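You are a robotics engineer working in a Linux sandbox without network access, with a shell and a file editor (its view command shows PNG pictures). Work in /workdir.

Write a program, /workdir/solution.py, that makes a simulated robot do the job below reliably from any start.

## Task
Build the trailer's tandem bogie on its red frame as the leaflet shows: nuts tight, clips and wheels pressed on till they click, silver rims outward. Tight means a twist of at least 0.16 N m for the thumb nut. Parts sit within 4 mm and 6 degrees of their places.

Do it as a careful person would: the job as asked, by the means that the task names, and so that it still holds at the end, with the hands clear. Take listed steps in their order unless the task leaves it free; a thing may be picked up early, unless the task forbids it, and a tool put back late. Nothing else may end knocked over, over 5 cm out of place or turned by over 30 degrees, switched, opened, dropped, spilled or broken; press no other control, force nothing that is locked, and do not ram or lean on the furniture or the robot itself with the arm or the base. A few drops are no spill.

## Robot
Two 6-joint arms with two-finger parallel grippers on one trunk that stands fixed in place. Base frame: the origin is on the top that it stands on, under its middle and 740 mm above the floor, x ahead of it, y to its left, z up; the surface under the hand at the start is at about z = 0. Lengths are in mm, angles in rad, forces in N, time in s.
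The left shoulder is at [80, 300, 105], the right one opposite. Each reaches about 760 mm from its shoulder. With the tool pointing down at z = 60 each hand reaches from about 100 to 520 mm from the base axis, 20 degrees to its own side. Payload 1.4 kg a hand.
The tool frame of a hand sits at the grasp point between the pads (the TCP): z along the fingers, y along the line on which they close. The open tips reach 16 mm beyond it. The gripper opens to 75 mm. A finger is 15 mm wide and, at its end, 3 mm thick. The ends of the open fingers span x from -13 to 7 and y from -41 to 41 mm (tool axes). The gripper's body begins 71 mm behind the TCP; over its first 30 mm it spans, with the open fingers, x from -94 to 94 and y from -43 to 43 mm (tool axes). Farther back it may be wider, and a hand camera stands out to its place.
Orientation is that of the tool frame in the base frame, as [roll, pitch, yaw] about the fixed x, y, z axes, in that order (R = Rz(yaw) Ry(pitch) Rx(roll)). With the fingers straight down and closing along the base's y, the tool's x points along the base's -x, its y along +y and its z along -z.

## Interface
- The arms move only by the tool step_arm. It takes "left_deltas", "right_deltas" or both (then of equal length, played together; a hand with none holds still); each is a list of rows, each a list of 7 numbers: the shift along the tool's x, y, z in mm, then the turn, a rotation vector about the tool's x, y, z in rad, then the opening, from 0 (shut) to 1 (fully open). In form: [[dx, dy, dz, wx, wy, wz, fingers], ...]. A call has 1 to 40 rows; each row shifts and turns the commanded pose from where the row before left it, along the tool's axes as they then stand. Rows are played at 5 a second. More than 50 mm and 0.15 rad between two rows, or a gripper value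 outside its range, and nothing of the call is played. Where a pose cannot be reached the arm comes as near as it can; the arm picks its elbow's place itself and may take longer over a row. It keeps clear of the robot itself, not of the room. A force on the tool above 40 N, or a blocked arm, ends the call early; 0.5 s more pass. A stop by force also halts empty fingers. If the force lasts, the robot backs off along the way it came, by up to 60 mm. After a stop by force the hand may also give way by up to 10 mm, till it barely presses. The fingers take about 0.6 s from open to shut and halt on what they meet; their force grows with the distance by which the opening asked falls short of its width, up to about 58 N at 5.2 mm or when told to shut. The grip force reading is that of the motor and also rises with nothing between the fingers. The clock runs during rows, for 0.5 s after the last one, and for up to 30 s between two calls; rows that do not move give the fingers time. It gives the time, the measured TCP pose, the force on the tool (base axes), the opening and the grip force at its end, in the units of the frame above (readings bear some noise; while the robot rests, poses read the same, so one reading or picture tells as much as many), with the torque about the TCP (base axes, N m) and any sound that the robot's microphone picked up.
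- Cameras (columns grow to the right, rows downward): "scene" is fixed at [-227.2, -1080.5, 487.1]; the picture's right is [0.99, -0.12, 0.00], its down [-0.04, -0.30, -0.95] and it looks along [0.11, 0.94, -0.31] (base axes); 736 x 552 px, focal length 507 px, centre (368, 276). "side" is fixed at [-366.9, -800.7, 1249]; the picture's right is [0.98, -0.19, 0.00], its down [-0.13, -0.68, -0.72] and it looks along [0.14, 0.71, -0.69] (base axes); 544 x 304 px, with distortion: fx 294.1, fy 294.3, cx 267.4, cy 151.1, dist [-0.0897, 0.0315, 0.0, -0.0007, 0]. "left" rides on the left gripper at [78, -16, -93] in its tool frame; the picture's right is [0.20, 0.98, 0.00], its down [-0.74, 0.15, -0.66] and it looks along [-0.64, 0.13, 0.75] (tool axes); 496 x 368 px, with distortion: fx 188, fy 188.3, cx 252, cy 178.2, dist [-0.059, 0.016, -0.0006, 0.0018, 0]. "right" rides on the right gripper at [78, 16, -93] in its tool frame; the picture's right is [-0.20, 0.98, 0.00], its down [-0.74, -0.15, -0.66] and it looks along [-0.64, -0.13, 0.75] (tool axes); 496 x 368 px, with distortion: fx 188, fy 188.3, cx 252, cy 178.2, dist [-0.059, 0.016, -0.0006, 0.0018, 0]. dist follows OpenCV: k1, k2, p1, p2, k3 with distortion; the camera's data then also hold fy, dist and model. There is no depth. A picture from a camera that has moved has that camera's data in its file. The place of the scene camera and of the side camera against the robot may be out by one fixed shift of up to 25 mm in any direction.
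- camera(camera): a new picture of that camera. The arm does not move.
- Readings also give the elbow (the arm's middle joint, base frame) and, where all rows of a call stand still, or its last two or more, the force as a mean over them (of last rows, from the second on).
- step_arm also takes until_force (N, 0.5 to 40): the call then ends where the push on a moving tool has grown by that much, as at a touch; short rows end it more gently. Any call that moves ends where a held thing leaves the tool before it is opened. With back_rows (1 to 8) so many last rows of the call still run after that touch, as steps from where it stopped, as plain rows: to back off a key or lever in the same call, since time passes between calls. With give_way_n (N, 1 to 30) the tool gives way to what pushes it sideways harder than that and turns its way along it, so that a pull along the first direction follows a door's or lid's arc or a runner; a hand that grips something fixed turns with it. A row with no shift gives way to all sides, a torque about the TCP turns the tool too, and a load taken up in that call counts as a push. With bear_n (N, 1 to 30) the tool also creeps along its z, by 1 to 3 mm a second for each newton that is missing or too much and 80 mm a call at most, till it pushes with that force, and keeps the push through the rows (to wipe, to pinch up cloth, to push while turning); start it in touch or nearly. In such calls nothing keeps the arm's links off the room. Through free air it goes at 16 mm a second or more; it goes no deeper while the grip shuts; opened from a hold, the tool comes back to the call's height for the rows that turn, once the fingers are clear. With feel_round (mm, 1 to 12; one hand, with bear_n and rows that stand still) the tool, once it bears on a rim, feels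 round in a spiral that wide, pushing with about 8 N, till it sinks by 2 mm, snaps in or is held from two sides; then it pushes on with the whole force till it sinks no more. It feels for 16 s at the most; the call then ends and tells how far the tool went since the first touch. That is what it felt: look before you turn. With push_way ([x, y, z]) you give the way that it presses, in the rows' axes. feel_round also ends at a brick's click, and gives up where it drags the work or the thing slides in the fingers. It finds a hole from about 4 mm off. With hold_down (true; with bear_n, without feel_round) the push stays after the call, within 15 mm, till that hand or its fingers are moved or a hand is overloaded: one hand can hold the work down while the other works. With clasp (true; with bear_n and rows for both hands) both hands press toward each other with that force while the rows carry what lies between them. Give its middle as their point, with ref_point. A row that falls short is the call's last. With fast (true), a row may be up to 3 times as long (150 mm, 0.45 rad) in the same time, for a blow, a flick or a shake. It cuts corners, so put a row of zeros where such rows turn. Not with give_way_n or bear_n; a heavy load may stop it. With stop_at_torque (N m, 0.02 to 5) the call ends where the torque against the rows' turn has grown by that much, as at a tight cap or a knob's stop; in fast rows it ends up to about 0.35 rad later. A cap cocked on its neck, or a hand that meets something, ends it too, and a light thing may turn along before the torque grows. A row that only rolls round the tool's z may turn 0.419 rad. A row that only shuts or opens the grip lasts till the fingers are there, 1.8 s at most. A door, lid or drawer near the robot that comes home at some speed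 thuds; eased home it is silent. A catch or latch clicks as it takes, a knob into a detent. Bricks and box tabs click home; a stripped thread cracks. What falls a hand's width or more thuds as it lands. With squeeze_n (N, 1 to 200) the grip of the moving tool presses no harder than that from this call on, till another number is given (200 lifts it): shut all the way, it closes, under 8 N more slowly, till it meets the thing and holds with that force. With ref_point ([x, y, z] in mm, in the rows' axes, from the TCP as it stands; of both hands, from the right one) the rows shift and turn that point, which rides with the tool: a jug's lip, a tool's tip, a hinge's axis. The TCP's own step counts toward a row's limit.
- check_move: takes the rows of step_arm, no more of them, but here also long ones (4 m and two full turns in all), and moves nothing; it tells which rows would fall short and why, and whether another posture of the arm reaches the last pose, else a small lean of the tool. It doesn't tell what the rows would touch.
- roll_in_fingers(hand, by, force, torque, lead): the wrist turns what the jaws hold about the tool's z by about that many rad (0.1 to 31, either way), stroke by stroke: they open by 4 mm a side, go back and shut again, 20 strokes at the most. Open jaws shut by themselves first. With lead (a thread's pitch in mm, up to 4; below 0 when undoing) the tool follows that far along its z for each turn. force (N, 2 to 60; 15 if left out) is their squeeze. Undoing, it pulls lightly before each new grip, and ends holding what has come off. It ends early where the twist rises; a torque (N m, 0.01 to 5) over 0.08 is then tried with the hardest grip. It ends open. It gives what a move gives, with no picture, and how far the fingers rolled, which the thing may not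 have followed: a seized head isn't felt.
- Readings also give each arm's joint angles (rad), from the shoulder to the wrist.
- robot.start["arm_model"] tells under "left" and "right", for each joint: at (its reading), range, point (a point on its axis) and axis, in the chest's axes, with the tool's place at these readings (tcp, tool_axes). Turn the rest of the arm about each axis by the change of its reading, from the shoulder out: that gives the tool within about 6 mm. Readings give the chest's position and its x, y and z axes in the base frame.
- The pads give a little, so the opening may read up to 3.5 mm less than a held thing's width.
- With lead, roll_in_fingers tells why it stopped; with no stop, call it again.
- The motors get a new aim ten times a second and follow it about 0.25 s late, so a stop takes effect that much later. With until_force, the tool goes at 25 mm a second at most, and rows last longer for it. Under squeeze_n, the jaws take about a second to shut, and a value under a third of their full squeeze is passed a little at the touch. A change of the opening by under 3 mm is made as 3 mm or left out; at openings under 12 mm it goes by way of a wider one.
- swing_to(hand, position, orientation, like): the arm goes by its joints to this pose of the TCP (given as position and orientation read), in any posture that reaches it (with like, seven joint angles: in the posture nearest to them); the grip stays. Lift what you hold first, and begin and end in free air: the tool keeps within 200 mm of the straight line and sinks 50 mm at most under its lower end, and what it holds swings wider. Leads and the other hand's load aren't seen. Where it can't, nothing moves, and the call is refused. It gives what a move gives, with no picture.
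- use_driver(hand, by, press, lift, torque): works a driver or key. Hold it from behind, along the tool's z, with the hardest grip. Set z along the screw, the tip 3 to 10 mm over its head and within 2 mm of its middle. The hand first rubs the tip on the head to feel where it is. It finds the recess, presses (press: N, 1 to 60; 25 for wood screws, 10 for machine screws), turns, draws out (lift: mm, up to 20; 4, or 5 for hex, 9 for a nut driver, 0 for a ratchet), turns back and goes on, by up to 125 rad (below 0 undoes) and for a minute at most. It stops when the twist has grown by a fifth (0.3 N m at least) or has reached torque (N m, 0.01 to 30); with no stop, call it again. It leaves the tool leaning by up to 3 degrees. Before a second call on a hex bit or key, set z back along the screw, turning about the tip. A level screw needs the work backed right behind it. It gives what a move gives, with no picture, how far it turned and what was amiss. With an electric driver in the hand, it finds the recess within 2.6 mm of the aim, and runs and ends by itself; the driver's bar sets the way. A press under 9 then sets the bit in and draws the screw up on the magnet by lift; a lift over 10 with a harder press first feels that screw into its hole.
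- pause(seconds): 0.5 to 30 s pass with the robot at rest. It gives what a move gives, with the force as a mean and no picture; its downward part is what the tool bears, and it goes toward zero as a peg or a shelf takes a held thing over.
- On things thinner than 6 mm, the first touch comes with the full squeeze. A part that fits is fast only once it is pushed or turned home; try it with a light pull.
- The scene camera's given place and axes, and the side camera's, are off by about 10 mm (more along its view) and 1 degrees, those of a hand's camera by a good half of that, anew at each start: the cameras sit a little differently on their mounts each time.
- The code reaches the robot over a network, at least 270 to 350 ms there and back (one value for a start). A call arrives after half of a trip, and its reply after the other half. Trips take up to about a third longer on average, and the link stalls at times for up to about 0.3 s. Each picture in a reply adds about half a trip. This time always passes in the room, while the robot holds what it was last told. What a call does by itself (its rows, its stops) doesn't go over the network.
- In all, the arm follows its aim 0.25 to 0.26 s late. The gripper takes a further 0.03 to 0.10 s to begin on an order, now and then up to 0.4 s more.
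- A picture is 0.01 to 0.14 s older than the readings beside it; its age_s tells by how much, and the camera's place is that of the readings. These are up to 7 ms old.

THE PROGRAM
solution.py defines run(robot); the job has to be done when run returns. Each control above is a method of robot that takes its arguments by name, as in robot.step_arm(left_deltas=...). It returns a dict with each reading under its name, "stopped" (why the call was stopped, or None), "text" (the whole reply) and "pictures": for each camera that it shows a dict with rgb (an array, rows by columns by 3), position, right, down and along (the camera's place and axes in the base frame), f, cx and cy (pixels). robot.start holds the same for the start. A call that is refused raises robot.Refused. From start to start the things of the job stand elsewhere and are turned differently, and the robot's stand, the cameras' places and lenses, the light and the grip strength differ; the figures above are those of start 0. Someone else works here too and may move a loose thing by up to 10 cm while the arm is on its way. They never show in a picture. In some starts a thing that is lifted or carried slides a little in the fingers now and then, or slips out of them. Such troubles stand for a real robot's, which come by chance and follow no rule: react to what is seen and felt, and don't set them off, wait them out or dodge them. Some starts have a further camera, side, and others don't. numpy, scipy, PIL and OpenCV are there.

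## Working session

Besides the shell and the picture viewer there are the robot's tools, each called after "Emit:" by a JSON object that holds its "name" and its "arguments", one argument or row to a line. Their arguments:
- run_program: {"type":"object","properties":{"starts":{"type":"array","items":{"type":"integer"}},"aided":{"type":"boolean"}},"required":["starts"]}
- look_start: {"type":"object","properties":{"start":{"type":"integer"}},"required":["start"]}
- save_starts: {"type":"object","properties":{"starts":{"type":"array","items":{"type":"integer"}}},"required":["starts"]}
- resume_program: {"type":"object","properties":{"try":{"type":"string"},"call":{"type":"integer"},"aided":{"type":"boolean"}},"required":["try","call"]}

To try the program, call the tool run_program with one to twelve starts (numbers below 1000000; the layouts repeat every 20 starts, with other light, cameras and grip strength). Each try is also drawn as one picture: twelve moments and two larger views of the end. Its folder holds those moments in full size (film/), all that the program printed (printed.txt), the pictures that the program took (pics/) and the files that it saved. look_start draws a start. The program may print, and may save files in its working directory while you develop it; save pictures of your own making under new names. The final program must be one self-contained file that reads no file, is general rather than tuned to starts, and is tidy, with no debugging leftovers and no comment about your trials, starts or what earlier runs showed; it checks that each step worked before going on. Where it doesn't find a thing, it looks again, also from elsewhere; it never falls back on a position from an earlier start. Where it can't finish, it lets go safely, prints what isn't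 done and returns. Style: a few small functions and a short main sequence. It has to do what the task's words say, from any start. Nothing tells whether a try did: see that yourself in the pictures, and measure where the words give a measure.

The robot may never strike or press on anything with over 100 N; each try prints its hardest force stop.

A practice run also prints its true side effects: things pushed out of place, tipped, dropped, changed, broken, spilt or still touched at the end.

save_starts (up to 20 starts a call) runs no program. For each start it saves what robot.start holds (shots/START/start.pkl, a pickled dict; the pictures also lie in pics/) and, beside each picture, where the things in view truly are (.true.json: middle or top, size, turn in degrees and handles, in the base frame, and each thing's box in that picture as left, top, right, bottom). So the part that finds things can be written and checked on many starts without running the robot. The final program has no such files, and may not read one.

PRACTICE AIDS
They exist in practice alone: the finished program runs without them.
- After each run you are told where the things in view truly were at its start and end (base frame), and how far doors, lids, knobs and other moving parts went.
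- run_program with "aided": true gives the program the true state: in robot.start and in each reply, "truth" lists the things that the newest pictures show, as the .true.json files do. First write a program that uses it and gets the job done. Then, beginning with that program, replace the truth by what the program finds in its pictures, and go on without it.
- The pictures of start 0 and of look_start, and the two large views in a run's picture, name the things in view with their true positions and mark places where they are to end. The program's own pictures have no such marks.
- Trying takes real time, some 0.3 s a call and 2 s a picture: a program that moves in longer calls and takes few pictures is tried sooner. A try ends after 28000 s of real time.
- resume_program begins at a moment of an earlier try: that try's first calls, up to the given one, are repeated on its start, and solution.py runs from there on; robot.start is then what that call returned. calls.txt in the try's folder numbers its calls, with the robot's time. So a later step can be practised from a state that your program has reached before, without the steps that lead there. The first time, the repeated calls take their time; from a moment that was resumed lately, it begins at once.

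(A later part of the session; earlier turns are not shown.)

```bash
cd /workdir/src; cat d_calibration* e_finding*; cat ../dev/ed.py
```

```text
# ---------------------------------------------------------------- calibration

class Mechanism:
    """Where an arm and its camera truly are, for the joint angles that its readings mean."""

    def __init__(self, side):
        self.side, self.sign = side, 1 if side == "left" else -1
        self.shoulder = shift([60, 300 * self.sign, 105])
        self.mount = shift([78, -16 * self.sign, -93]) @ turn(Z, (90 - 11.7 * self.sign) * DEG) @ turn(X, -41.08 * DEG)
        self.pan, self.tips, self.wood = None, None, [np.array([4.8, .14, .25])]
        self.adjust(np.zeros(12))

    def adjust(self, errors):
        """Takes the errors of the six joints' zeros and of the shoulder's pose."""
        self.errors, self.base = errors, self.shoulder @ twist(errors[6:])

    def tool(self, q):
        return self.base @ forward(q + self.errors[:6])

    def joints(self, T):
        return inverse(inv(self.base) @ T) - self.errors[:6]

    def read_joints(self, reply):
        """The joint angles as the motors read them, and less the play of the first joint and the sag of the wrist."""
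        T = shift(reply[self.side + "_position"])
        T[:3, :3] = Rotation.from_euler("xyz", reply[self.side + "_orientation"]).as_matrix()
        q = inverse(inv(self.shoulder) @ T)
        self.pan = q[0] if self.pan is None else np.clip(self.pan, q[0] - .11 * DEG, q[0] + .11 * DEG)
        pitch = q[1:4].sum()
        sag = np.array([0, 0, .65 * np.sin(pitch), .3 * np.sin(q[4]) * np.cos(pitch), 0]) * DEG
        return q, np.r_[self.pan, q[1:] + sag]


def measure_fingers(arm, views):
    """Takes the camera's mount from how it sees the fingers."""
    for view in views:
        view.pose, view.clear = np.eye(4), view.inside
        view.read_paints()
    sightings = [(hand_shape(view.opening), view) for view in views]
    starts = shift(box(*[np.arange(-10, 11, 5)] * 2, np.arange(-24, 25, 8))) @ inv(arm.mount)
    T = max((refine(sightings[1:5], T, doubts(20, .1), reaches=(8, 8, 5, 3)) for T in starts), key=lambda fit: fit[1])[0]
    for size in (1, 1, 1, 1, .5, .5):
        starts = [T, *nudge(T, RNG.standard_normal((14, 6)) * doubts((2, 2, 5), .8) * size)]
        T, share, H = max((refine(sightings, T, doubts(20, 1), reaches=(5, 3, 2, 2)) for T in starts), key=lambda fit: fit[1])
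    log("fingers", arm.side, round(share, 2), untwist(inv(arm.mount) @ inv(T)) / doubts(1, 1))  #D
    arm.tips, arm.mount = (T, whitener(H * .05, doubts(.1, .05))), inv(T)
    for view in views:
        view.develop()


def whitener(H, floor):
    """Scales a pose's error by how well a fit with these normal equations, or at best the floor, knows it."""
    spread = np.linalg.inv(H + np.eye(6) * 1e-6) * 1.5 + np.diag(np.square(floor))
    return np.linalg.inv(np.linalg.cholesky(spread))


def solve_arms(arms, fits, poses):
    """Adjusts the arms and their cameras until their fits of some things agree; returns the things' poses.

    The first thing lies flat on the table."""
    nominal = [Mechanism(arm.side).mount for arm in arms]
    limits = np.concatenate([*[np.full(6, 2.5 * DEG), doubts(6, .8), doubts((5, 5, 9), .8)] * 2, doubts((99, 99, .01), (.001, .001, 30)),
                             *[doubts((15, 15, 8), (2, 2, 10))] * (len(poses) - 1)])
    groups = [[np.array(column) for column in zip(*[(view.q, view.pose, k, T, whitener(H, doubts(.3, .1)))
                                                    for view, k, T, H in fits if view.arm is arm])] for arm in arms]

    def residuals(x):
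        out, things = [x / limits], nudge(poses, x[36:].reshape(-1, 6))
        for arm, own, mount, group in zip(arms, x[:36].reshape(2, 18), nominal, groups):
            arm.adjust(own[:12])
            arm.mount = mount @ twist(own[12:])
            out.append(arm.tips[1] @ difference(inv(arm.mount), arm.tips[0]))
            if group:
                q, camera, k, T, W = group
                miss = (W @ difference(camera @ inv(arm.tool(q) @ arm.mount) @ things[k], T)[..., None])[..., 0]
                out.append((miss / (1 + (miss ** 2).sum(1, keepdims=True) / 15) ** .35).ravel())
        return np.concatenate(out)

    start = [np.r_[arm.errors, untwist(inv(mount) @ arm.mount)] for arm, mount in zip(arms, nominal)]
    x = least_squares(residuals, np.concatenate(start + [np.zeros(6 * len(poses))]), x_scale=limits, max_nfev=25).x
    residuals(x)
    return nudge(poses, x[36:].reshape(-1, 6))


def find_frame(views):
    """The frame's rough pose on the table."""
    x, y, yaw = box(np.arange(130, 540, 15), np.arange(-240, 200, 15), np.arange(0, 180, 12) * DEG).T
    poses = lying(x, y, yaw)
    best = np.argsort(-likeness(FRAME, poses, views[::2]))[:3]
    found = np.array([climb(FRAME, T, views, doubts((10, 10, 0), (0, 0, 6)), 4, 64) for T in poses[best]])
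    return found[likeness(FRAME, found, views).argmax()]


def calibrate(arms, views, things, spreads):
    """Calibrates both arms from their views of (shape, pose) things, by ever smaller steps; returns the poses."""
    shapes, poses = [shape for shape, _ in things], np.array([T for _, T in things])
    for spread in spreads:
        fits = []
        for view, (k, shape) in itertools.product(views, enumerate(shapes)):
            if k and length(place(view.pose) - place(poses[k])) > 200 + 4 * shape.radius:
                continue
            T = climb(shape, poses[k], [view], spread, 9) if spread.any() else poses[k]
            T, share, H = refine([(shape, view)], T, doubts(10, 3), reaches=(5, 4, 3, 2, 2))
            if share > .4 and likeness(shape, T[None], [view])[0] > (.35 if k else .15):
                fits.append((view, k, T, H))
        if len(fits) < 8:
            raise Trouble("the frame isn't to be seen")
        poses = solve_arms(arms, fits, poses)
        log("calibrated", len(fits), [arm.errors[:6] / DEG for arm in arms])  #D
        for view in views:
            view.develop()
    return poses
# ---------------------------------------------------------------- finding the parts

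SURE = .5


class Part:
    def __init__(self, kind, pose, quality=1):
        self.kind, self.pose, self.quality = kind, pose, quality
        self.seat = self.bound = None
        self.seen_by, self.silver, self.tries, self.fast, self.checked = [], 0, 0, False, False


def bottom(shape, T):
    return apply(T, shape.corners)[..., 2].min(-1)


def upright(kind, T):
    """For a round part that doesn't lie flat, the same pose with its y axis as steep as it gets."""
    return T @ turn(Z, np.arctan2(-T[2, 0], T[2, 1])) if kind.round and abs(T[2, 2]) < .9 else T


def levelled(kind, T):
    """The nearest pose in which the part stands square on the table."""
    T = upright(kind, T)
    k = abs(T[2, :3]).argmax()
    axis = np.cross(T[:3, k] * np.sign(T[2, k]), Z)
    T = nudge(T, np.r_[0, 0, 0, unit(axis) * np.arcsin(length(axis))])
    return shift(-bottom(kind.shape, T) * Z) @ T


def turned_to(kind, T, way):
    """For a part whose two faces have the same shape but not the same use, the pose with its z more along a way."""
    return T @ FLIP if kind in (NUT, WHEEL) and T[:3, 2] @ way < 0 else T


def views_of(point, views, screens, most):
    """The nearest views that show a point."""
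    seeing = [view for view in views if view.clear.ravel()[view.cells(apply(inv(view.pose), [point]))[0]]
              and not any(shape.hides(place(inv(T) @ view.pose), apply(inv(T), [point]))[0] for shape, T in screens)]
    far = np.array([length(place(view.pose) - point) for view in seeing])
    return [seeing[k] for k in np.argsort(far)[:most] if far[k] < 2 * far.min()]


def plausibility(kind, T):
    """Less than 1 for a part that leans, lies in an unusual way, or at the table's borders, where dark things abound."""
    usual = (1 if abs(upright(kind, T)[2, :3]).max() > .9999 else .94) * (1 if kind.round or T[2, 2] > .7 else .97)
    inland = 1 - .3 * ramp(max(-440 - T[1, 3], T[1, 3] - 560, 120 - T[0, 3]), 0, 50)
    return usual * inland * ramp(bottom(kind.shape, T), -12, -4)


def presence(shape, T, views, screens, doubt, expected=None):
    """Fits a pose that is nearly known; returns it with how well edges and paints agree."""
    T, share, _ = refine([(shape, view) for view in views], T, doubt, expected, (4, 3, 2, 2), screens)
    return T, share ** .6 * max(likeness(shape, T[None], views)[0] / len(views), 0) ** .4


def fit_pose(kind, T, views, screens, leaning):
    """Fits a loose part's pose from near T, square on its support or free to lean."""
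    level = levelled(kind, T)
    T = upright(kind, T) if leaning else shift(place(T) - place(level)) @ level
    T, quality = presence(kind.shape, T, views, screens, doubts((9, 9, 2), (6, 6, 20) if leaning else (.01, .01, 20)), level)
    return Part(kind, upright(kind, T), quality * plausibility(kind, T))


def polish(part, views, screens):
    """Fits a part again from poses round its own, lest the fit rest on wrong edges."""
    for size in (3, 1.5):
        starts = nudge(part.pose, RNG.standard_normal((8, 6)) * doubts((size, size, size / 2), (0, 0, size)))
        part = surest([part, *(fit_pose(part.kind, T, views, screens, False) for T in starts)])
    return part


def agreement(part, views, screens):
    """How well a pose agrees with the views if each of them may be out by a little."""
    shape, total = part.kind.shape, 0
    for view in views:
        T = climb(shape, part.pose, [view], doubts(.8, (.1, .1, 1)), 4, 48)
        share = refine([(shape, view)], T, doubts(1, (.1, .1, 2)), None, (3, 2, 2), screens)[1]
        total += share ** .4 * max(likeness(shape, T[None], [view])[0], 0) ** .6
    return total / len(views) * plausibility(part.kind, part.pose)


def study(part, views, screens):
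    """The best fit of a part in close views: first of its place, then of the way that it lies there."""
    kind, radius = part.kind, part.kind.shape.radius
    part = surest(examine(kind, place(part.pose), views, screens, 6 + radius / 8, [part.pose]))
    rivals = [part, *examine(kind, place(part.pose), views, screens, radius / 6)]
    rivals += [polish(rival, views, screens) for rival in rivals[:len(kind.rests) + 1]]
    way = max(rivals, key=lambda rival: agreement(rival, views, screens)).pose
    return surest(rival for rival in rivals if abs(abs(rival.pose[2, 2]) - abs(way[2, 2])) < .01
                  and (kind.round or rival.pose[:3, 2] @ way[:3, 2] > .99))


def refit(part, views, screens):
    """The fit of a part that is expected in some pose; a wheel that is plainly there needs no study."""
    if part.kind is not WHEEL:
        return study(part, views, screens)
    found = Part(WHEEL, *presence(WHEEL.shape, part.pose, views, screens, doubts((2, 2, .3), (.2, .2, 3))))
    studied = study(part, views, screens) if found.quality < SURE else found
    return studied if studied.quality > found.quality + .1 else found


def surest(parts):
    return max(parts, key=lambda part: part.quality)


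def best_guess(kind, rests, point, spread, views, lean=0):
    """The pose near a point or on the table under it, resting in a given way, in which the paints fit best; and how well."""
    count = 200 if kind.shape.radius < 20 and not lean else 600
    poses = turn(Y, RNG.uniform(-lean, lean, count)) @ np.array(rests)[RNG.integers(len(rests), size=count)]
    x, y, z = (point + RNG.uniform(-spread, spread, (count, 3)) * [1, 1, .5]).T
    floor = -bottom(kind.shape, poses)
    z = np.where(np.arange(count) % 2, z.clip(floor - 4), floor + RNG.choice([0, 0, 8], count))
    poses = lying(x, y, RNG.uniform(0, 2 * np.pi, count), z) @ poses
    T = poses[likeness(kind.shape, poses, views[:4]).argmax()]
    step = np.clip(spread / 3, 1.2, 8)
    T = climb(kind.shape, T, views, doubts((step, step, min(step, 3)), (10 * lean, 10 * lean, 10)), 7, 64)
    return T, likeness(kind.shape, T[None], views)[0] / len(views)


def examine(kind, point, views, screens, spread, guesses=()):
    """Fits of a part that lies in any pose near a point; first those in which it rests square."""
    guesses = [*guesses, *(best_guess(kind, [rest], point, spread, views)[0] for rest in kind.rests)]
    square = [fit_pose(kind, T, views, screens, False) for T in guesses]
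    guesses = [part.pose for part in square] + [best_guess(kind, kind.rests, point, spread, views, 1)[0] for _ in range(2)]
    guesses = [climb(kind.shape, T, views, doubts(2 + kind.shape.radius / 25, (16, 16, 5)), 9, 96) for T in guesses]
    return square + [fit_pose(kind, T, views, screens, True) for T in guesses]


SEARCHED = np.stack(np.meshgrid(np.arange(50., 700, 4), np.arange(-560., 640, 4), [0], indexing="ij"), -1)[:, :, 0]


def hot_spots(kind, views, floor, free, most):
    """Where, in the free cells of a floor of some height, the views agree on a patch of the part's paint."""
    points = (SEARCHED + (place(levelled(kind, kind.rests[0])) + (floor + 3) * Z)).astype(np.float32)
    total, weight = 0, 1e-6
    for view in views:
        seen = apply(inv(view.pose).astype(np.float32), points)
        cells = view.cells(seen)
        w = view.clear.ravel()[cells] / (seen ** 2).sum(-1)
        total, weight = total + w * (view.maps[kind.paint].ravel()[cells] + 100.) / 200, weight + w
    blur, share = np.ptp(kind.shape.corners, axis=0).min() / 12 + .5, total / weight * free
    evidence = cv2.GaussianBlur(share, (0, 0), blur) - cv2.GaussianBlur(share, (0, 0), 4 * blur)
    reach = int(kind.shape.radius / 8) * 2 + 3
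    peaks = (evidence == cv2.dilate(evidence, np.ones((reach, reach)))) & (evidence > .04)
    return list(points[peaks][np.argsort(-evidence[peaks])][:most].astype(float))


def find_parts(kind, views, others, most, perches=()):
    """The parts of a kind that the views show on the table or on some perches, the surest first.

    Others and perches are the (shape, pose) of known things."""
    screens, tops = [(shape, T) for shape, T in others if shape.radius > 40], widened(stamp(perches), 25)
    bare = above(widened(stamp([(shape, T) for shape, T in others if shape is not FRAME]), 4), SEARCHED) == 0
    bare &= np.any([length(SEARCHED - place(view.pose)) < 440 for view in views], 0)
    spots, rough, found = hot_spots(kind, views, 0, bare, 30), [], []
    for floor in (30, 52) if perches else ():
        spots += hot_spots(kind, views, floor, above(tops, SEARCHED) < 0, 8)
    for point in spots:
        seeing = views_of(point, views, screens, 6)
        for _ in range(3 if len(seeing) > 1 else 0):
            T, fit = best_guess(kind, kind.rests, point, kind.shape.radius * .55, seeing)
            rough.append(Part(kind, T, fit * plausibility(kind, T)))
    for k, part in enumerate(distinct(rough, others, .17)[:24]):
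        seeing = views_of(place(part.pose), views, screens, 8)
        if seeing and (k < most + 5 or len(distinct(found, others, SURE)) < most):
            found.append(surest(examine(kind, place(part.pose), seeing, screens, kind.shape.radius / 5)))
    resting = [part for part in found if above(tops, apply(part.pose, kind.shape.corners)).min() < 30]
    return distinct(resting, others, .33)[:most]


def distinct(parts, others, least):
    """Those parts of some quality that lie neither in a known thing nor in a surer part."""
    kept = []
    for part in sorted(parts, key=lambda part: -part.quality):
        shape, taken = part.kind.shape, others + [(other.kind.shape, other.pose) for other in kept]
        if part.quality > least and not any(overlap(shape, part.pose, *other) for other in taken):
            kept.append(part)
    return kept


def overlap(shape, T, other, pose):
    """Whether a good part of one body lies within another."""
    if length(place(T) - place(pose)) < min(shape.radius, other.radius) / 2:
        return True
    return (other.depth(apply(inv(pose) @ T, shape.skin(400)[0])) > -1.5).mean() > .2


HUB, TYRE = lathe((9, 13), (13, 13), (17, 13), sides=16), lathe((27, 13), (31, 13))


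def shine(T, view, screens):
    """A picture's evidence that the hub on a wheel's +z side is the silver one, by how it stands out from the tyre."""
    facing, tones = unit(place(inv(T) @ view.pose))[2], []
    for points in apply(T, HUB), apply(T, TYRE):
        cells = view.cells(apply(inv(view.pose), points))
        seen = view.clear.ravel()[cells] & (points[:, 2] > min(T[2, 3] - 24, 24))
        for shape, pose in screens:
            seen &= ~shape.hides(place(inv(pose) @ view.pose), apply(inv(pose), points), -3)
        if seen.sum() < 25:
            return 0
        tones.append(np.log(view.rgb.reshape(-1, 3)[cells[seen]].mean(1) + 6))
    contrast = np.percentile(tones[0], 80) - np.median(tones[1])
    return ramp(facing, .25, .55) * np.clip(contrast - min(.1 + 1.05 * facing, .8), -.4, .4)


def turn_silver_up(part, views, screens):
    """Turns a wheel's pose so that its z points out of the silver rim, by these views and, less so, by earlier ones."""
    evidence = sum(shine(part.pose, view, screens) - shine(part.pose @ FLIP, view, screens) for view in views)
    log("shine", round(evidence, 2), round(part.silver, 2), show(part.pose))  #D
    evidence += min(part.silver, 3) * .55
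    part.pose, part.silver = part.pose if evidence >= 0 else part.pose @ FLIP, abs(evidence)
import re,glob
def path(f): return glob.glob(f'/workdir/src/{f[0]}_*.py')[0]
def sub(f,a,b):
    f=path(f); s=open(f).read(); assert s.count(a)==1,(f,s.count(a),a); open(f,'w').write(s.replace(a,b))
def func(f,name,new):
    f=path(f); s=open(f).read(); m=re.search(rf'^( *)def {name}\(',s,re.M); assert m,name
    e=re.search(rf'\n\n(?: {{0,{len(m[1])}}}\S|\n)|\n*\Z',s[m.end():])
    open(f,'w').write(s[:m.start()]+new.rstrip('\n')+s[m.end()+e.start():])
```

```bash
cd /workdir/src; for f in *.py; do grep -n '' $f | grep -v '#D$' | awk -v f=${f:0:1} '{n=index($0,":"); s=substr($0,n+1); if (length(s)>120) print f":"substr($0,1,n) length(s) ":" s}'; done; cat ../dev/debug.py; cat ../dev/config.json
```

```text
b:94:123:        return np.any([shape.hides(apply(inv(T), [eye])[0], apply(inv(T), points), slack) for shape, T in self.members], 0)
b:180:126:    shape = Shape(*[((np.concatenate(FINGER[k:k + 2]) + opening / 2 * Y) * [1, s, 1], DARK) for k in (0, 1) for s in (-1, 1)])
c:113:131:        out.append(np.c_[np.r_[points[inner], around], paints[both], 2 * normals[both] * (normals[both] @ sight)[:, None] - sight])
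d:41:121:    T = max((refine(sightings[1:5], T, doubts(20, .1), reaches=(8, 8, 5, 3)) for T in starts), key=lambda fit: fit[1])[0]
d:44:126:        T, share, H = max((refine(sightings, T, doubts(20, 1), reaches=(5, 3, 2, 2)) for T in starts), key=lambda fit: fit[1])
d:62:137:    limits = np.concatenate([*[np.full(6, 2.5 * DEG), doubts(6, .8), doubts((5, 5, 9), .8)] * 2, doubts((99, 99, .01), (.001, .001, 30)),
e:45:121:    """Less than 1 for a part that leans, lies in an unusual way, or at the table's borders, where dark things abound."""
e:61:125:    T, quality = presence(kind.shape, T, views, screens, doubts((9, 9, 2), (6, 6, 20) if leaning else (.01, .01, 20)), level)
e:108:125:    """The pose near a point or on the table under it, resting in a given way, in which the paints fit best; and how well."""
e:125:123:    guesses = [part.pose for part in square] + [best_guess(kind, kind.rests, point, spread, views, 1)[0] for _ in range(2)]
g:39:125:        self.opening, self.force, self.torque = (reply[f"{self.side}_{key}"] for key in ("opening", "force", "wrist_torque"))
g:68:122:        position, orientation, like = (reply[f"{self.side}_{key}"] for key in ("position", "orientation", "joint angles"))
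g:148:124:        self.command(self.read + np.outer([.2, .4, .55, .7, .8, .9, 1, 1, 1, 1, .7, .4, .15, 0], rates @ force / STIFFNESS))
g:155:127:        rods = [(shoulder, elbow, 66), (shoulder * [1, 1, 0], shoulder - 35 * Z, 87), (*PARKED * [1, self.sign, 1], 90), *POLE]
g:171:123:        return np.concatenate([finger_points(max(self.opening, self.fingers))[::2], BODY_POINTS, *load]).astype(np.float32)
g:181:123:        q = np.concatenate([np.linspace(corners[:, k], corners[:, k + 1], n, axis=1) for k, n in enumerate((9, 26, 9))], 1)
g:183:129:        near, wide, berth = ((24 - above(heights, points).min(-1)).clip(0, 60) for heights in (room.near, room.wide, room.berth))
h:56:124:        self.frame, = calibrate(self.arms, views, [(FRAME, find_frame(views))], (doubts(20, 4), doubts(6, 1), doubts(0, 0)))
h:136:121:        self.parts = [part for part in self.parts if part not in doubtful] + [part for part in kept if part not in spare]
i:66:121:    """What each grip on a part of some kind still costs on its way to each free seat, if need be by way of the table."""
i:121:124:    costs = np.array([[cost[0] + (arm is not bench.busy) * .3 for (cost, _), arm in zip(row, bench.arms)] for row in picks])
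i:228:130:            merit = np.log(steps + 1e-3) * 3 - cost[first:first + steps + 1].mean() - 4 * abs(tilt) - .3 * (arm is not bench.busy)
i:239:128:    costs = np.array([hand_costs(bench, arm, room, tools, width, 0)[0] + extra + (arm is not bench.busy) for arm in bench.arms])
i:252:129:    tools, outward = turn(Z, yaw) @ DOWN @ turn(Y, tilt) @ shift(-TIP), bench.frame[:3, 0] * np.sign(CLIP.seats[clip.seat, 0, 3])
j:152:125:    fits = [refine([(bogie, view) for view in views], T, doubts((9, 9, .5), (.2, .2, 4)), lying(*T[:2, 3], heading(T[:, 0])),
j:257:122:    lowest = min(bottom(kind.shape, tool @ arm.held), apply(tool, finger_points(arm.grasp.width + CLEARANCE))[:, 2].min())
j:302:121:FEELS = dict.fromkeys(KINDS, [(0, 2.2, -2.2), (0, 4.4, -4.4, 2j, -2j), (0, 3 + 2j, 3 - 2j, -3 + 2j, -3 - 2j, 6.6, -6.6)])
j:451:147:    return any(quality > max(.48 if kind in (WASHER, CLIP) else .34, beyond - .06) and length(difference(T, expected) / doubts((5, 5, 3.5), 6)) < 1
j:502:123:            return stand_up(bench, wheel) if wheel.seen_by else inspect(bench, bench.nearest_arm(place(wheel.pose)), wheel)
j:587:125:    print("Not done: " + ", ".join(kind.name + "s" for kind in KINDS if kind in undone) if undone else "The bogie is built.")


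import resource, os, pickle, time, json, traceback
np.set_printoptions(precision=1, suppress=True, linewidth=200)
LEVEL = 1
CALLS = [0]
LOGFILE = [None]
PICS = [0]
CONFIG = json.load(open("/workdir/dev/config.json"))


def log(*a, level=1):
    a = [np.round(x, 2).tolist() if isinstance(x, (list, float)) and x and not isinstance(x, list) else x for x in a]
    if LOGFILE[0] is not None:
        print(f"[{CALLS[0]}]" + "." * (level - 1), *a, file=LOGFILE[0], flush=True)
    elif level <= LEVEL:
        print(*a)


def show(T):
    return f"({T[0, 3]:.1f},{T[1, 3]:.1f},{T[2, 3]:.1f} yaw {np.degrees(np.arctan2(T[1, 0], T[0, 0])):.0f} z {T[:3, 2].round(2).tolist()})"


def keep_picture(arm, reply):
    pic = dict(reply["pictures"][arm.side]); pic["rgb"] = cv2.imencode(".png", np.ascontiguousarray(pic["rgb"]))[1]
    b = BENCH[0]
    state = None if b is None else (b.frame, [(p.kind.name, p.pose, p.seat) for p in b.parts if p is not arm.part])
    pickle.dump(dict(call=CALLS[0], side=arm.side, pic=pic, q=arm.q, opening=arm.opening, errors=arm.errors, mount=arm.mount, wood=arm.wood[-30:],
                     held=(arm.part.kind.name, arm.held) if arm.part else None, state=state, truth=reply.get("truth")), open(f"v{CALLS[0]}.pkl", "wb"))


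class Counting:
    def __init__(self, robot):
        self.robot, self.start, self.Refused = robot, robot.start, robot.Refused

    def __getattr__(self, name):
        def call(**kw):
            CALLS[0] += 1
            r = getattr(self.robot, name)(**kw)
            ex = [l for l in r["text"].split("\n") if l.strip() and not l.startswith(("left_", "right_", "t:", "chest", "head pan", "stops so far")) and "joints allow" not in l]
            if ex and name != "camera" or r.get("heard"): log("TEXT", " | ".join(ex)[:220])
            CLOCK[0] = r.get("t", CLOCK[0])
            return r
        return call


BENCH = [None]
CLOCK = [0]
TROUBLES = [0]


def troubled():
    TROUBLES[0] += 1
    if TROUBLES[0] > CONFIG.get("troubles", 1e9): raise KeyboardInterrupt


class Saver(pickle.Pickler):
    def persistent_id(self, o):
        if isinstance(o, Counting): return "robot"
        if isinstance(o, Kind): return "K" + o.name
        if isinstance(o, Shape): return "S" + next(k.name for k in KINDS if k.shape is o)
        if isinstance(o, type) and o in (Bench, Arm, Part, Grip): return "C" + o.__name__
        if isinstance(o, Grip): return ("G", float(o.width), bool(o.mounts), float(o.slant))


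def load_state(f, robot):
    class Loader(pickle.Unpickler):
        def persistent_load(self, i):
            if i == "robot": return robot
            if i[0] == "G": return Grip(*i[1:])
            if i[0] == "C": return globals()[i[1:]]
            k = next(k for k in KINDS if k.name == i[1:])
            return k if i[0] == "K" else k.shape
    return Loader(open(f, "rb")).load()


def checkpoint(bench, kind):
    BENCH[0] = bench
    log("checkpoint", kind.name, f"cpu {time.process_time():.0f} t {CLOCK[0]:.0f} at {time.strftime('%H:%M')} rss {resource.getrusage(0).ru_maxrss // 1024}")
    Saver(open(f"s{CALLS[0]}.pkl", "wb")).dump(bench)
    if CONFIG.get("until") == kind.name or CALLS[0] - CONFIG.get("call", 0) > CONFIG.get("calls", 1e9): raise KeyboardInterrupt


plain_run = run if "run" in globals() else None


def run(robot):
    global Bench
    LOGFILE[0] = open("log.txt", "w")
    robot = Counting(robot)
    try:
        if CONFIG.get("try"):
            CALLS[0] = CONFIG["call"]
            bench = load_state(f"/workdir/runs/{CONFIG['try']}/s{CONFIG['call']}.pkl", robot)
            Bench.__new__ = lambda cls, robot: bench
            Bench.__init__ = lambda self, robot: None
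        plain_run(robot)
    except KeyboardInterrupt:
        pass
    except Exception:
        log(traceback.format_exc()); print(traceback.format_exc()[-600:])
    print("cpu", round(time.process_time()), "calls", CALLS[0], "troubles", TROUBLES[0])


DROPPED = []
plain_deliver = deliver if "deliver" in globals() else None


def deliver(bench, arm):
    if not (CONFIG.get("flat") and arm.part.kind is WHEEL and len(bench.free_seats(WHEEL)) == 1 and not DROPPED):
        return plain_deliver(bench, arm)
    DROPPED.append(1); part = arm.part; room = bench.room()
    spots = np.array([s for s in free_spots(room.wide, 70) if s[1] * arm.sign > -60 and s[0] > 200][:4])
    yaw, lean = box(np.arange(0, 360, 30) * DEG, (-35 * DEG, 35 * DEG)).T
    poses = (shift(spots + 52 * Z)[:, None] @ turn(Z, yaw) @ turn(X, lean) @ upright(WHEEL, ON_Y)).reshape(-1, 4, 4)
    tools = (poses[:, None] @ WHEEL.symmetries @ inv(arm.held)).reshape(-1, 4, 4)
    c = hand_costs(bench, arm, room, tools, 26, 0)[0] + np.where(tools[:, 2, 2] < -.7, 0, 99) + RNG.uniform(0, 3, len(tools))
    arm.travel(room, tools[c.argmin()]); part.pose = arm.pose @ arm.held; arm.grip(75); arm.command([arm.aim] * 4); log("FORCED DROP", show(part.pose))
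    lose(bench, part)
{"troubles":16,"calls":2400,"flat":0}
```

```bash
cd /workdir/runs; for d in 048_start*; do echo $d; grep "stroke \(True\|False True\)" $d/log.txt | cut -c1-130; done
```

```text
048_start63
[370] stroke False True 65 24.0 24.0 [-0.02, -0.02, 0.02] [-0.3, 0.1, 0.2] [-0.8 -0.3 -0. ]
[379] stroke True True 10 22.4 22.4 [0.02, 0.02, -0.04] [-0.2, -0.6, 0.1] [ 0.5 -0.4  0.6]
[525] stroke False True 93 24.0 22.4 [0.04, -0.02, -0.02] [0.0, 0.0, 0.5] [ 0.8  2.6 -0.5]
[532] stroke True True 4 22.4 22.4 [0.03, -0.1, 0.02] [-1.7, -1.3, 0.4] [-0.3 -0.5 -0.6]
048_start65
[417] stroke False True 79 23.9 22.4 [0.01, -0.04, 0.0] [0.8, 0.2, 0.8] [ 1.5  0.2 -0.2]
[425] stroke True True 8 23.2 23.2 [-0.05, -0.15, 0.05] [-0.3, -0.6, -0.4] [-0.3 -0.5 -0.7]
[580] stroke False True 56 24.0 24.0 [-0.03, -0.02, 0.03] [-0.3, -0.3, 0.7] [ 0.8 -0.7 -0.3]
[589] stroke True True 10 22.8 22.7 [0.12, 0.01, 0.09] [-0.6, 0.1, -0.3] [-0.4 -0.9 -0.7]
048_start70
[536] stroke False True 98 24.1 22.4 [-0.06, -0.07, -0.03] [-1.1, -1.0, 0.3] [ 0.6  0.8 -0.4]
[542] stroke True True 15 23.0 22.1 [0.07, -0.17, -0.01] [0.2, 0.4, 0.3] [-0.8  0.5 -0.2]
[703] stroke False True 96 24.1 22.4 [-0.02, -0.05, 0.02] [-2.1, -0.5, -0.2] [1.2 2.9 0.1]
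[710] stroke True True 9 23.0 22.4 [-0.05, 0.03, -0.03] [0.3, 0.1, 0.0] [ 1.5 -0.9 -0.3]
048_start75
[392] stroke False True 75 22.9 22.8 [-0.03, 0.01, 0.03] [-0.3, 0.3, 0.1] [-0.   0.3  0. ]
[399] stroke True True 4 23.7 23.7 [0.0, 0.03, 0.0] [0.1, -0.3, 0.5] [ 0.  -0.3 -0.1]
[557] stroke False True 84 24.1 24.1 [0.0, -0.04, 0.02] [0.1, -0.2, -0.7] [-2.7  1.6 -0.2]
[565] stroke True True 37 23.7 22.0 [-0.02, 0.0, 0.06] [0.9, -0.2, -0.5] [-0.9  2.4 -0. ]
048_start79
[356] stroke False True 71 23.8 22.4 [0.01, 0.0, -0.03] [-0.9, 0.7, 0.7] [ 1.9  3.1 -0.1]
[364] stroke True True 16 23.8 23.8 [-0.07, 0.09, -0.02] [0.5, 0.2, -1.0] [ 0.4 -0.7 -0.1]
[512] stroke False True 63 22.7 22.7 [0.06, 0.0, -0.06] [-2.7, -1.6, -1.1] [0.3 1.  0. ]
[520] stroke True True 26 23.8 21.9 [-0.01, 0.01, -0.02] [0.7, 0.6, 0.3] [-0.2  1.3 -0.4]
048_start82
[446] stroke False True 100 23.9 22.4 [-0.02, -0.07, -0.01] [-0.4, -1.9, 0.1] [-0.6  3.2 -1.2]
[453] stroke True True 12 23.4 22.0 [0.15, -0.07, 0.03] [0.3, -0.2, 0.5] [-0.9  0.4 -0.3]
[596] stroke False True 87 24.1 22.4 [0.03, -0.03, 0.06] [-0.5, 0.9, 0.8] [-1.4  2.8 -0.4]
[602] stroke True True 9 22.4 22.4 [0.25, -0.22, 0.06] [-0.1, -0.8, 0.0] [ 0.5 -0.6 -0.2]
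048_start88
[522] stroke False True 175 24.0 22.4 [-0.09, 0.05, -0.04] [-0.9, -0.5, 0.5] [ 1.7  0.4 -0.9]
[531] stroke True True 3 22.4 22.4 [0.09, -0.21, 0.06] [-0.3, -0.5, 0.1] [-0.2  0.1 -0.3]
[782] stroke False True 15 23.2 22.4 [-0.02, -0.01, -0.02] [-0.7, 0.5, 0.6] [1.1 0.9 0. ]
[790] stroke True True 20 23.5 21.9 [-0.02, 0.09, 0.05] [0.7, 0.7, 0.5] [ 0.5  0.3 -0. ]
048_start91
[626] stroke False True 136 23.5 22.8 [0.08, -0.02, 0.01] [0.5, -0.4, 0.0] [-0.4  0.9 -0.4]
[646] stroke True True 7 22.4 22.4 [-0.08, 0.04, -0.01] [1.3, 1.1, 0.4] [ 0.6 -0.6 -0.5]
[869] stroke False True 49 24.1 22.4 [-0.01, 0.03, 0.03] [-0.4, 0.0, -0.3] [-2.2  0.  -0.5]
[884] stroke True True 8 22.8 22.1 [-0.21, -0.16, -0.05] [-0.2, 0.3, -0.8] [ 0.6  0.4 -0.2]
048_start94
[387] stroke False True 75 23.9 22.4 [-0.03, -0.03, 0.0] [-0.8, 1.2, -0.1] [ 1.3 -0.9  0. ]
[394] stroke True True 4 23.6 23.6 [-0.06, -0.05, 0.02] [-0.2, -0.2, 0.5] [-0.2  0.3 -0.2]
[543] stroke False True 79 23.9 23.9 [-0.03, 0.01, -0.01] [0.0, 0.0, 0.6] [0.1 1.8 0. ]
[550] stroke True True 6 23.6 23.6 [-0.12, -0.07, 0.0] [-0.2, 0.7, -0.2] [-0.6  0.3 -0.1]
048_start97
[363] stroke False True 100 24.0 22.4 [0.01, 0.0, -0.04] [-0.3, -1.2, 0.1] [ 2.1  3.1 -0.1]
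[372] stroke True True 18 23.1 22.0 [0.02, 0.01, 0.04] [0.4, -0.2, -0.2] [ 1.3 -1.2 -0.3]
[534] stroke False True 98 24.0 22.4 [0.01, 0.01, 0.0] [-0.1, 0.2, -0.6] [ 5.2  6.9 -0.3]
[543] stroke True True 18 22.4 22.0 [0.08, -0.16, 0.01] [-0.1, -0.7, -0.2] [-0.   0.  -0.6]
```

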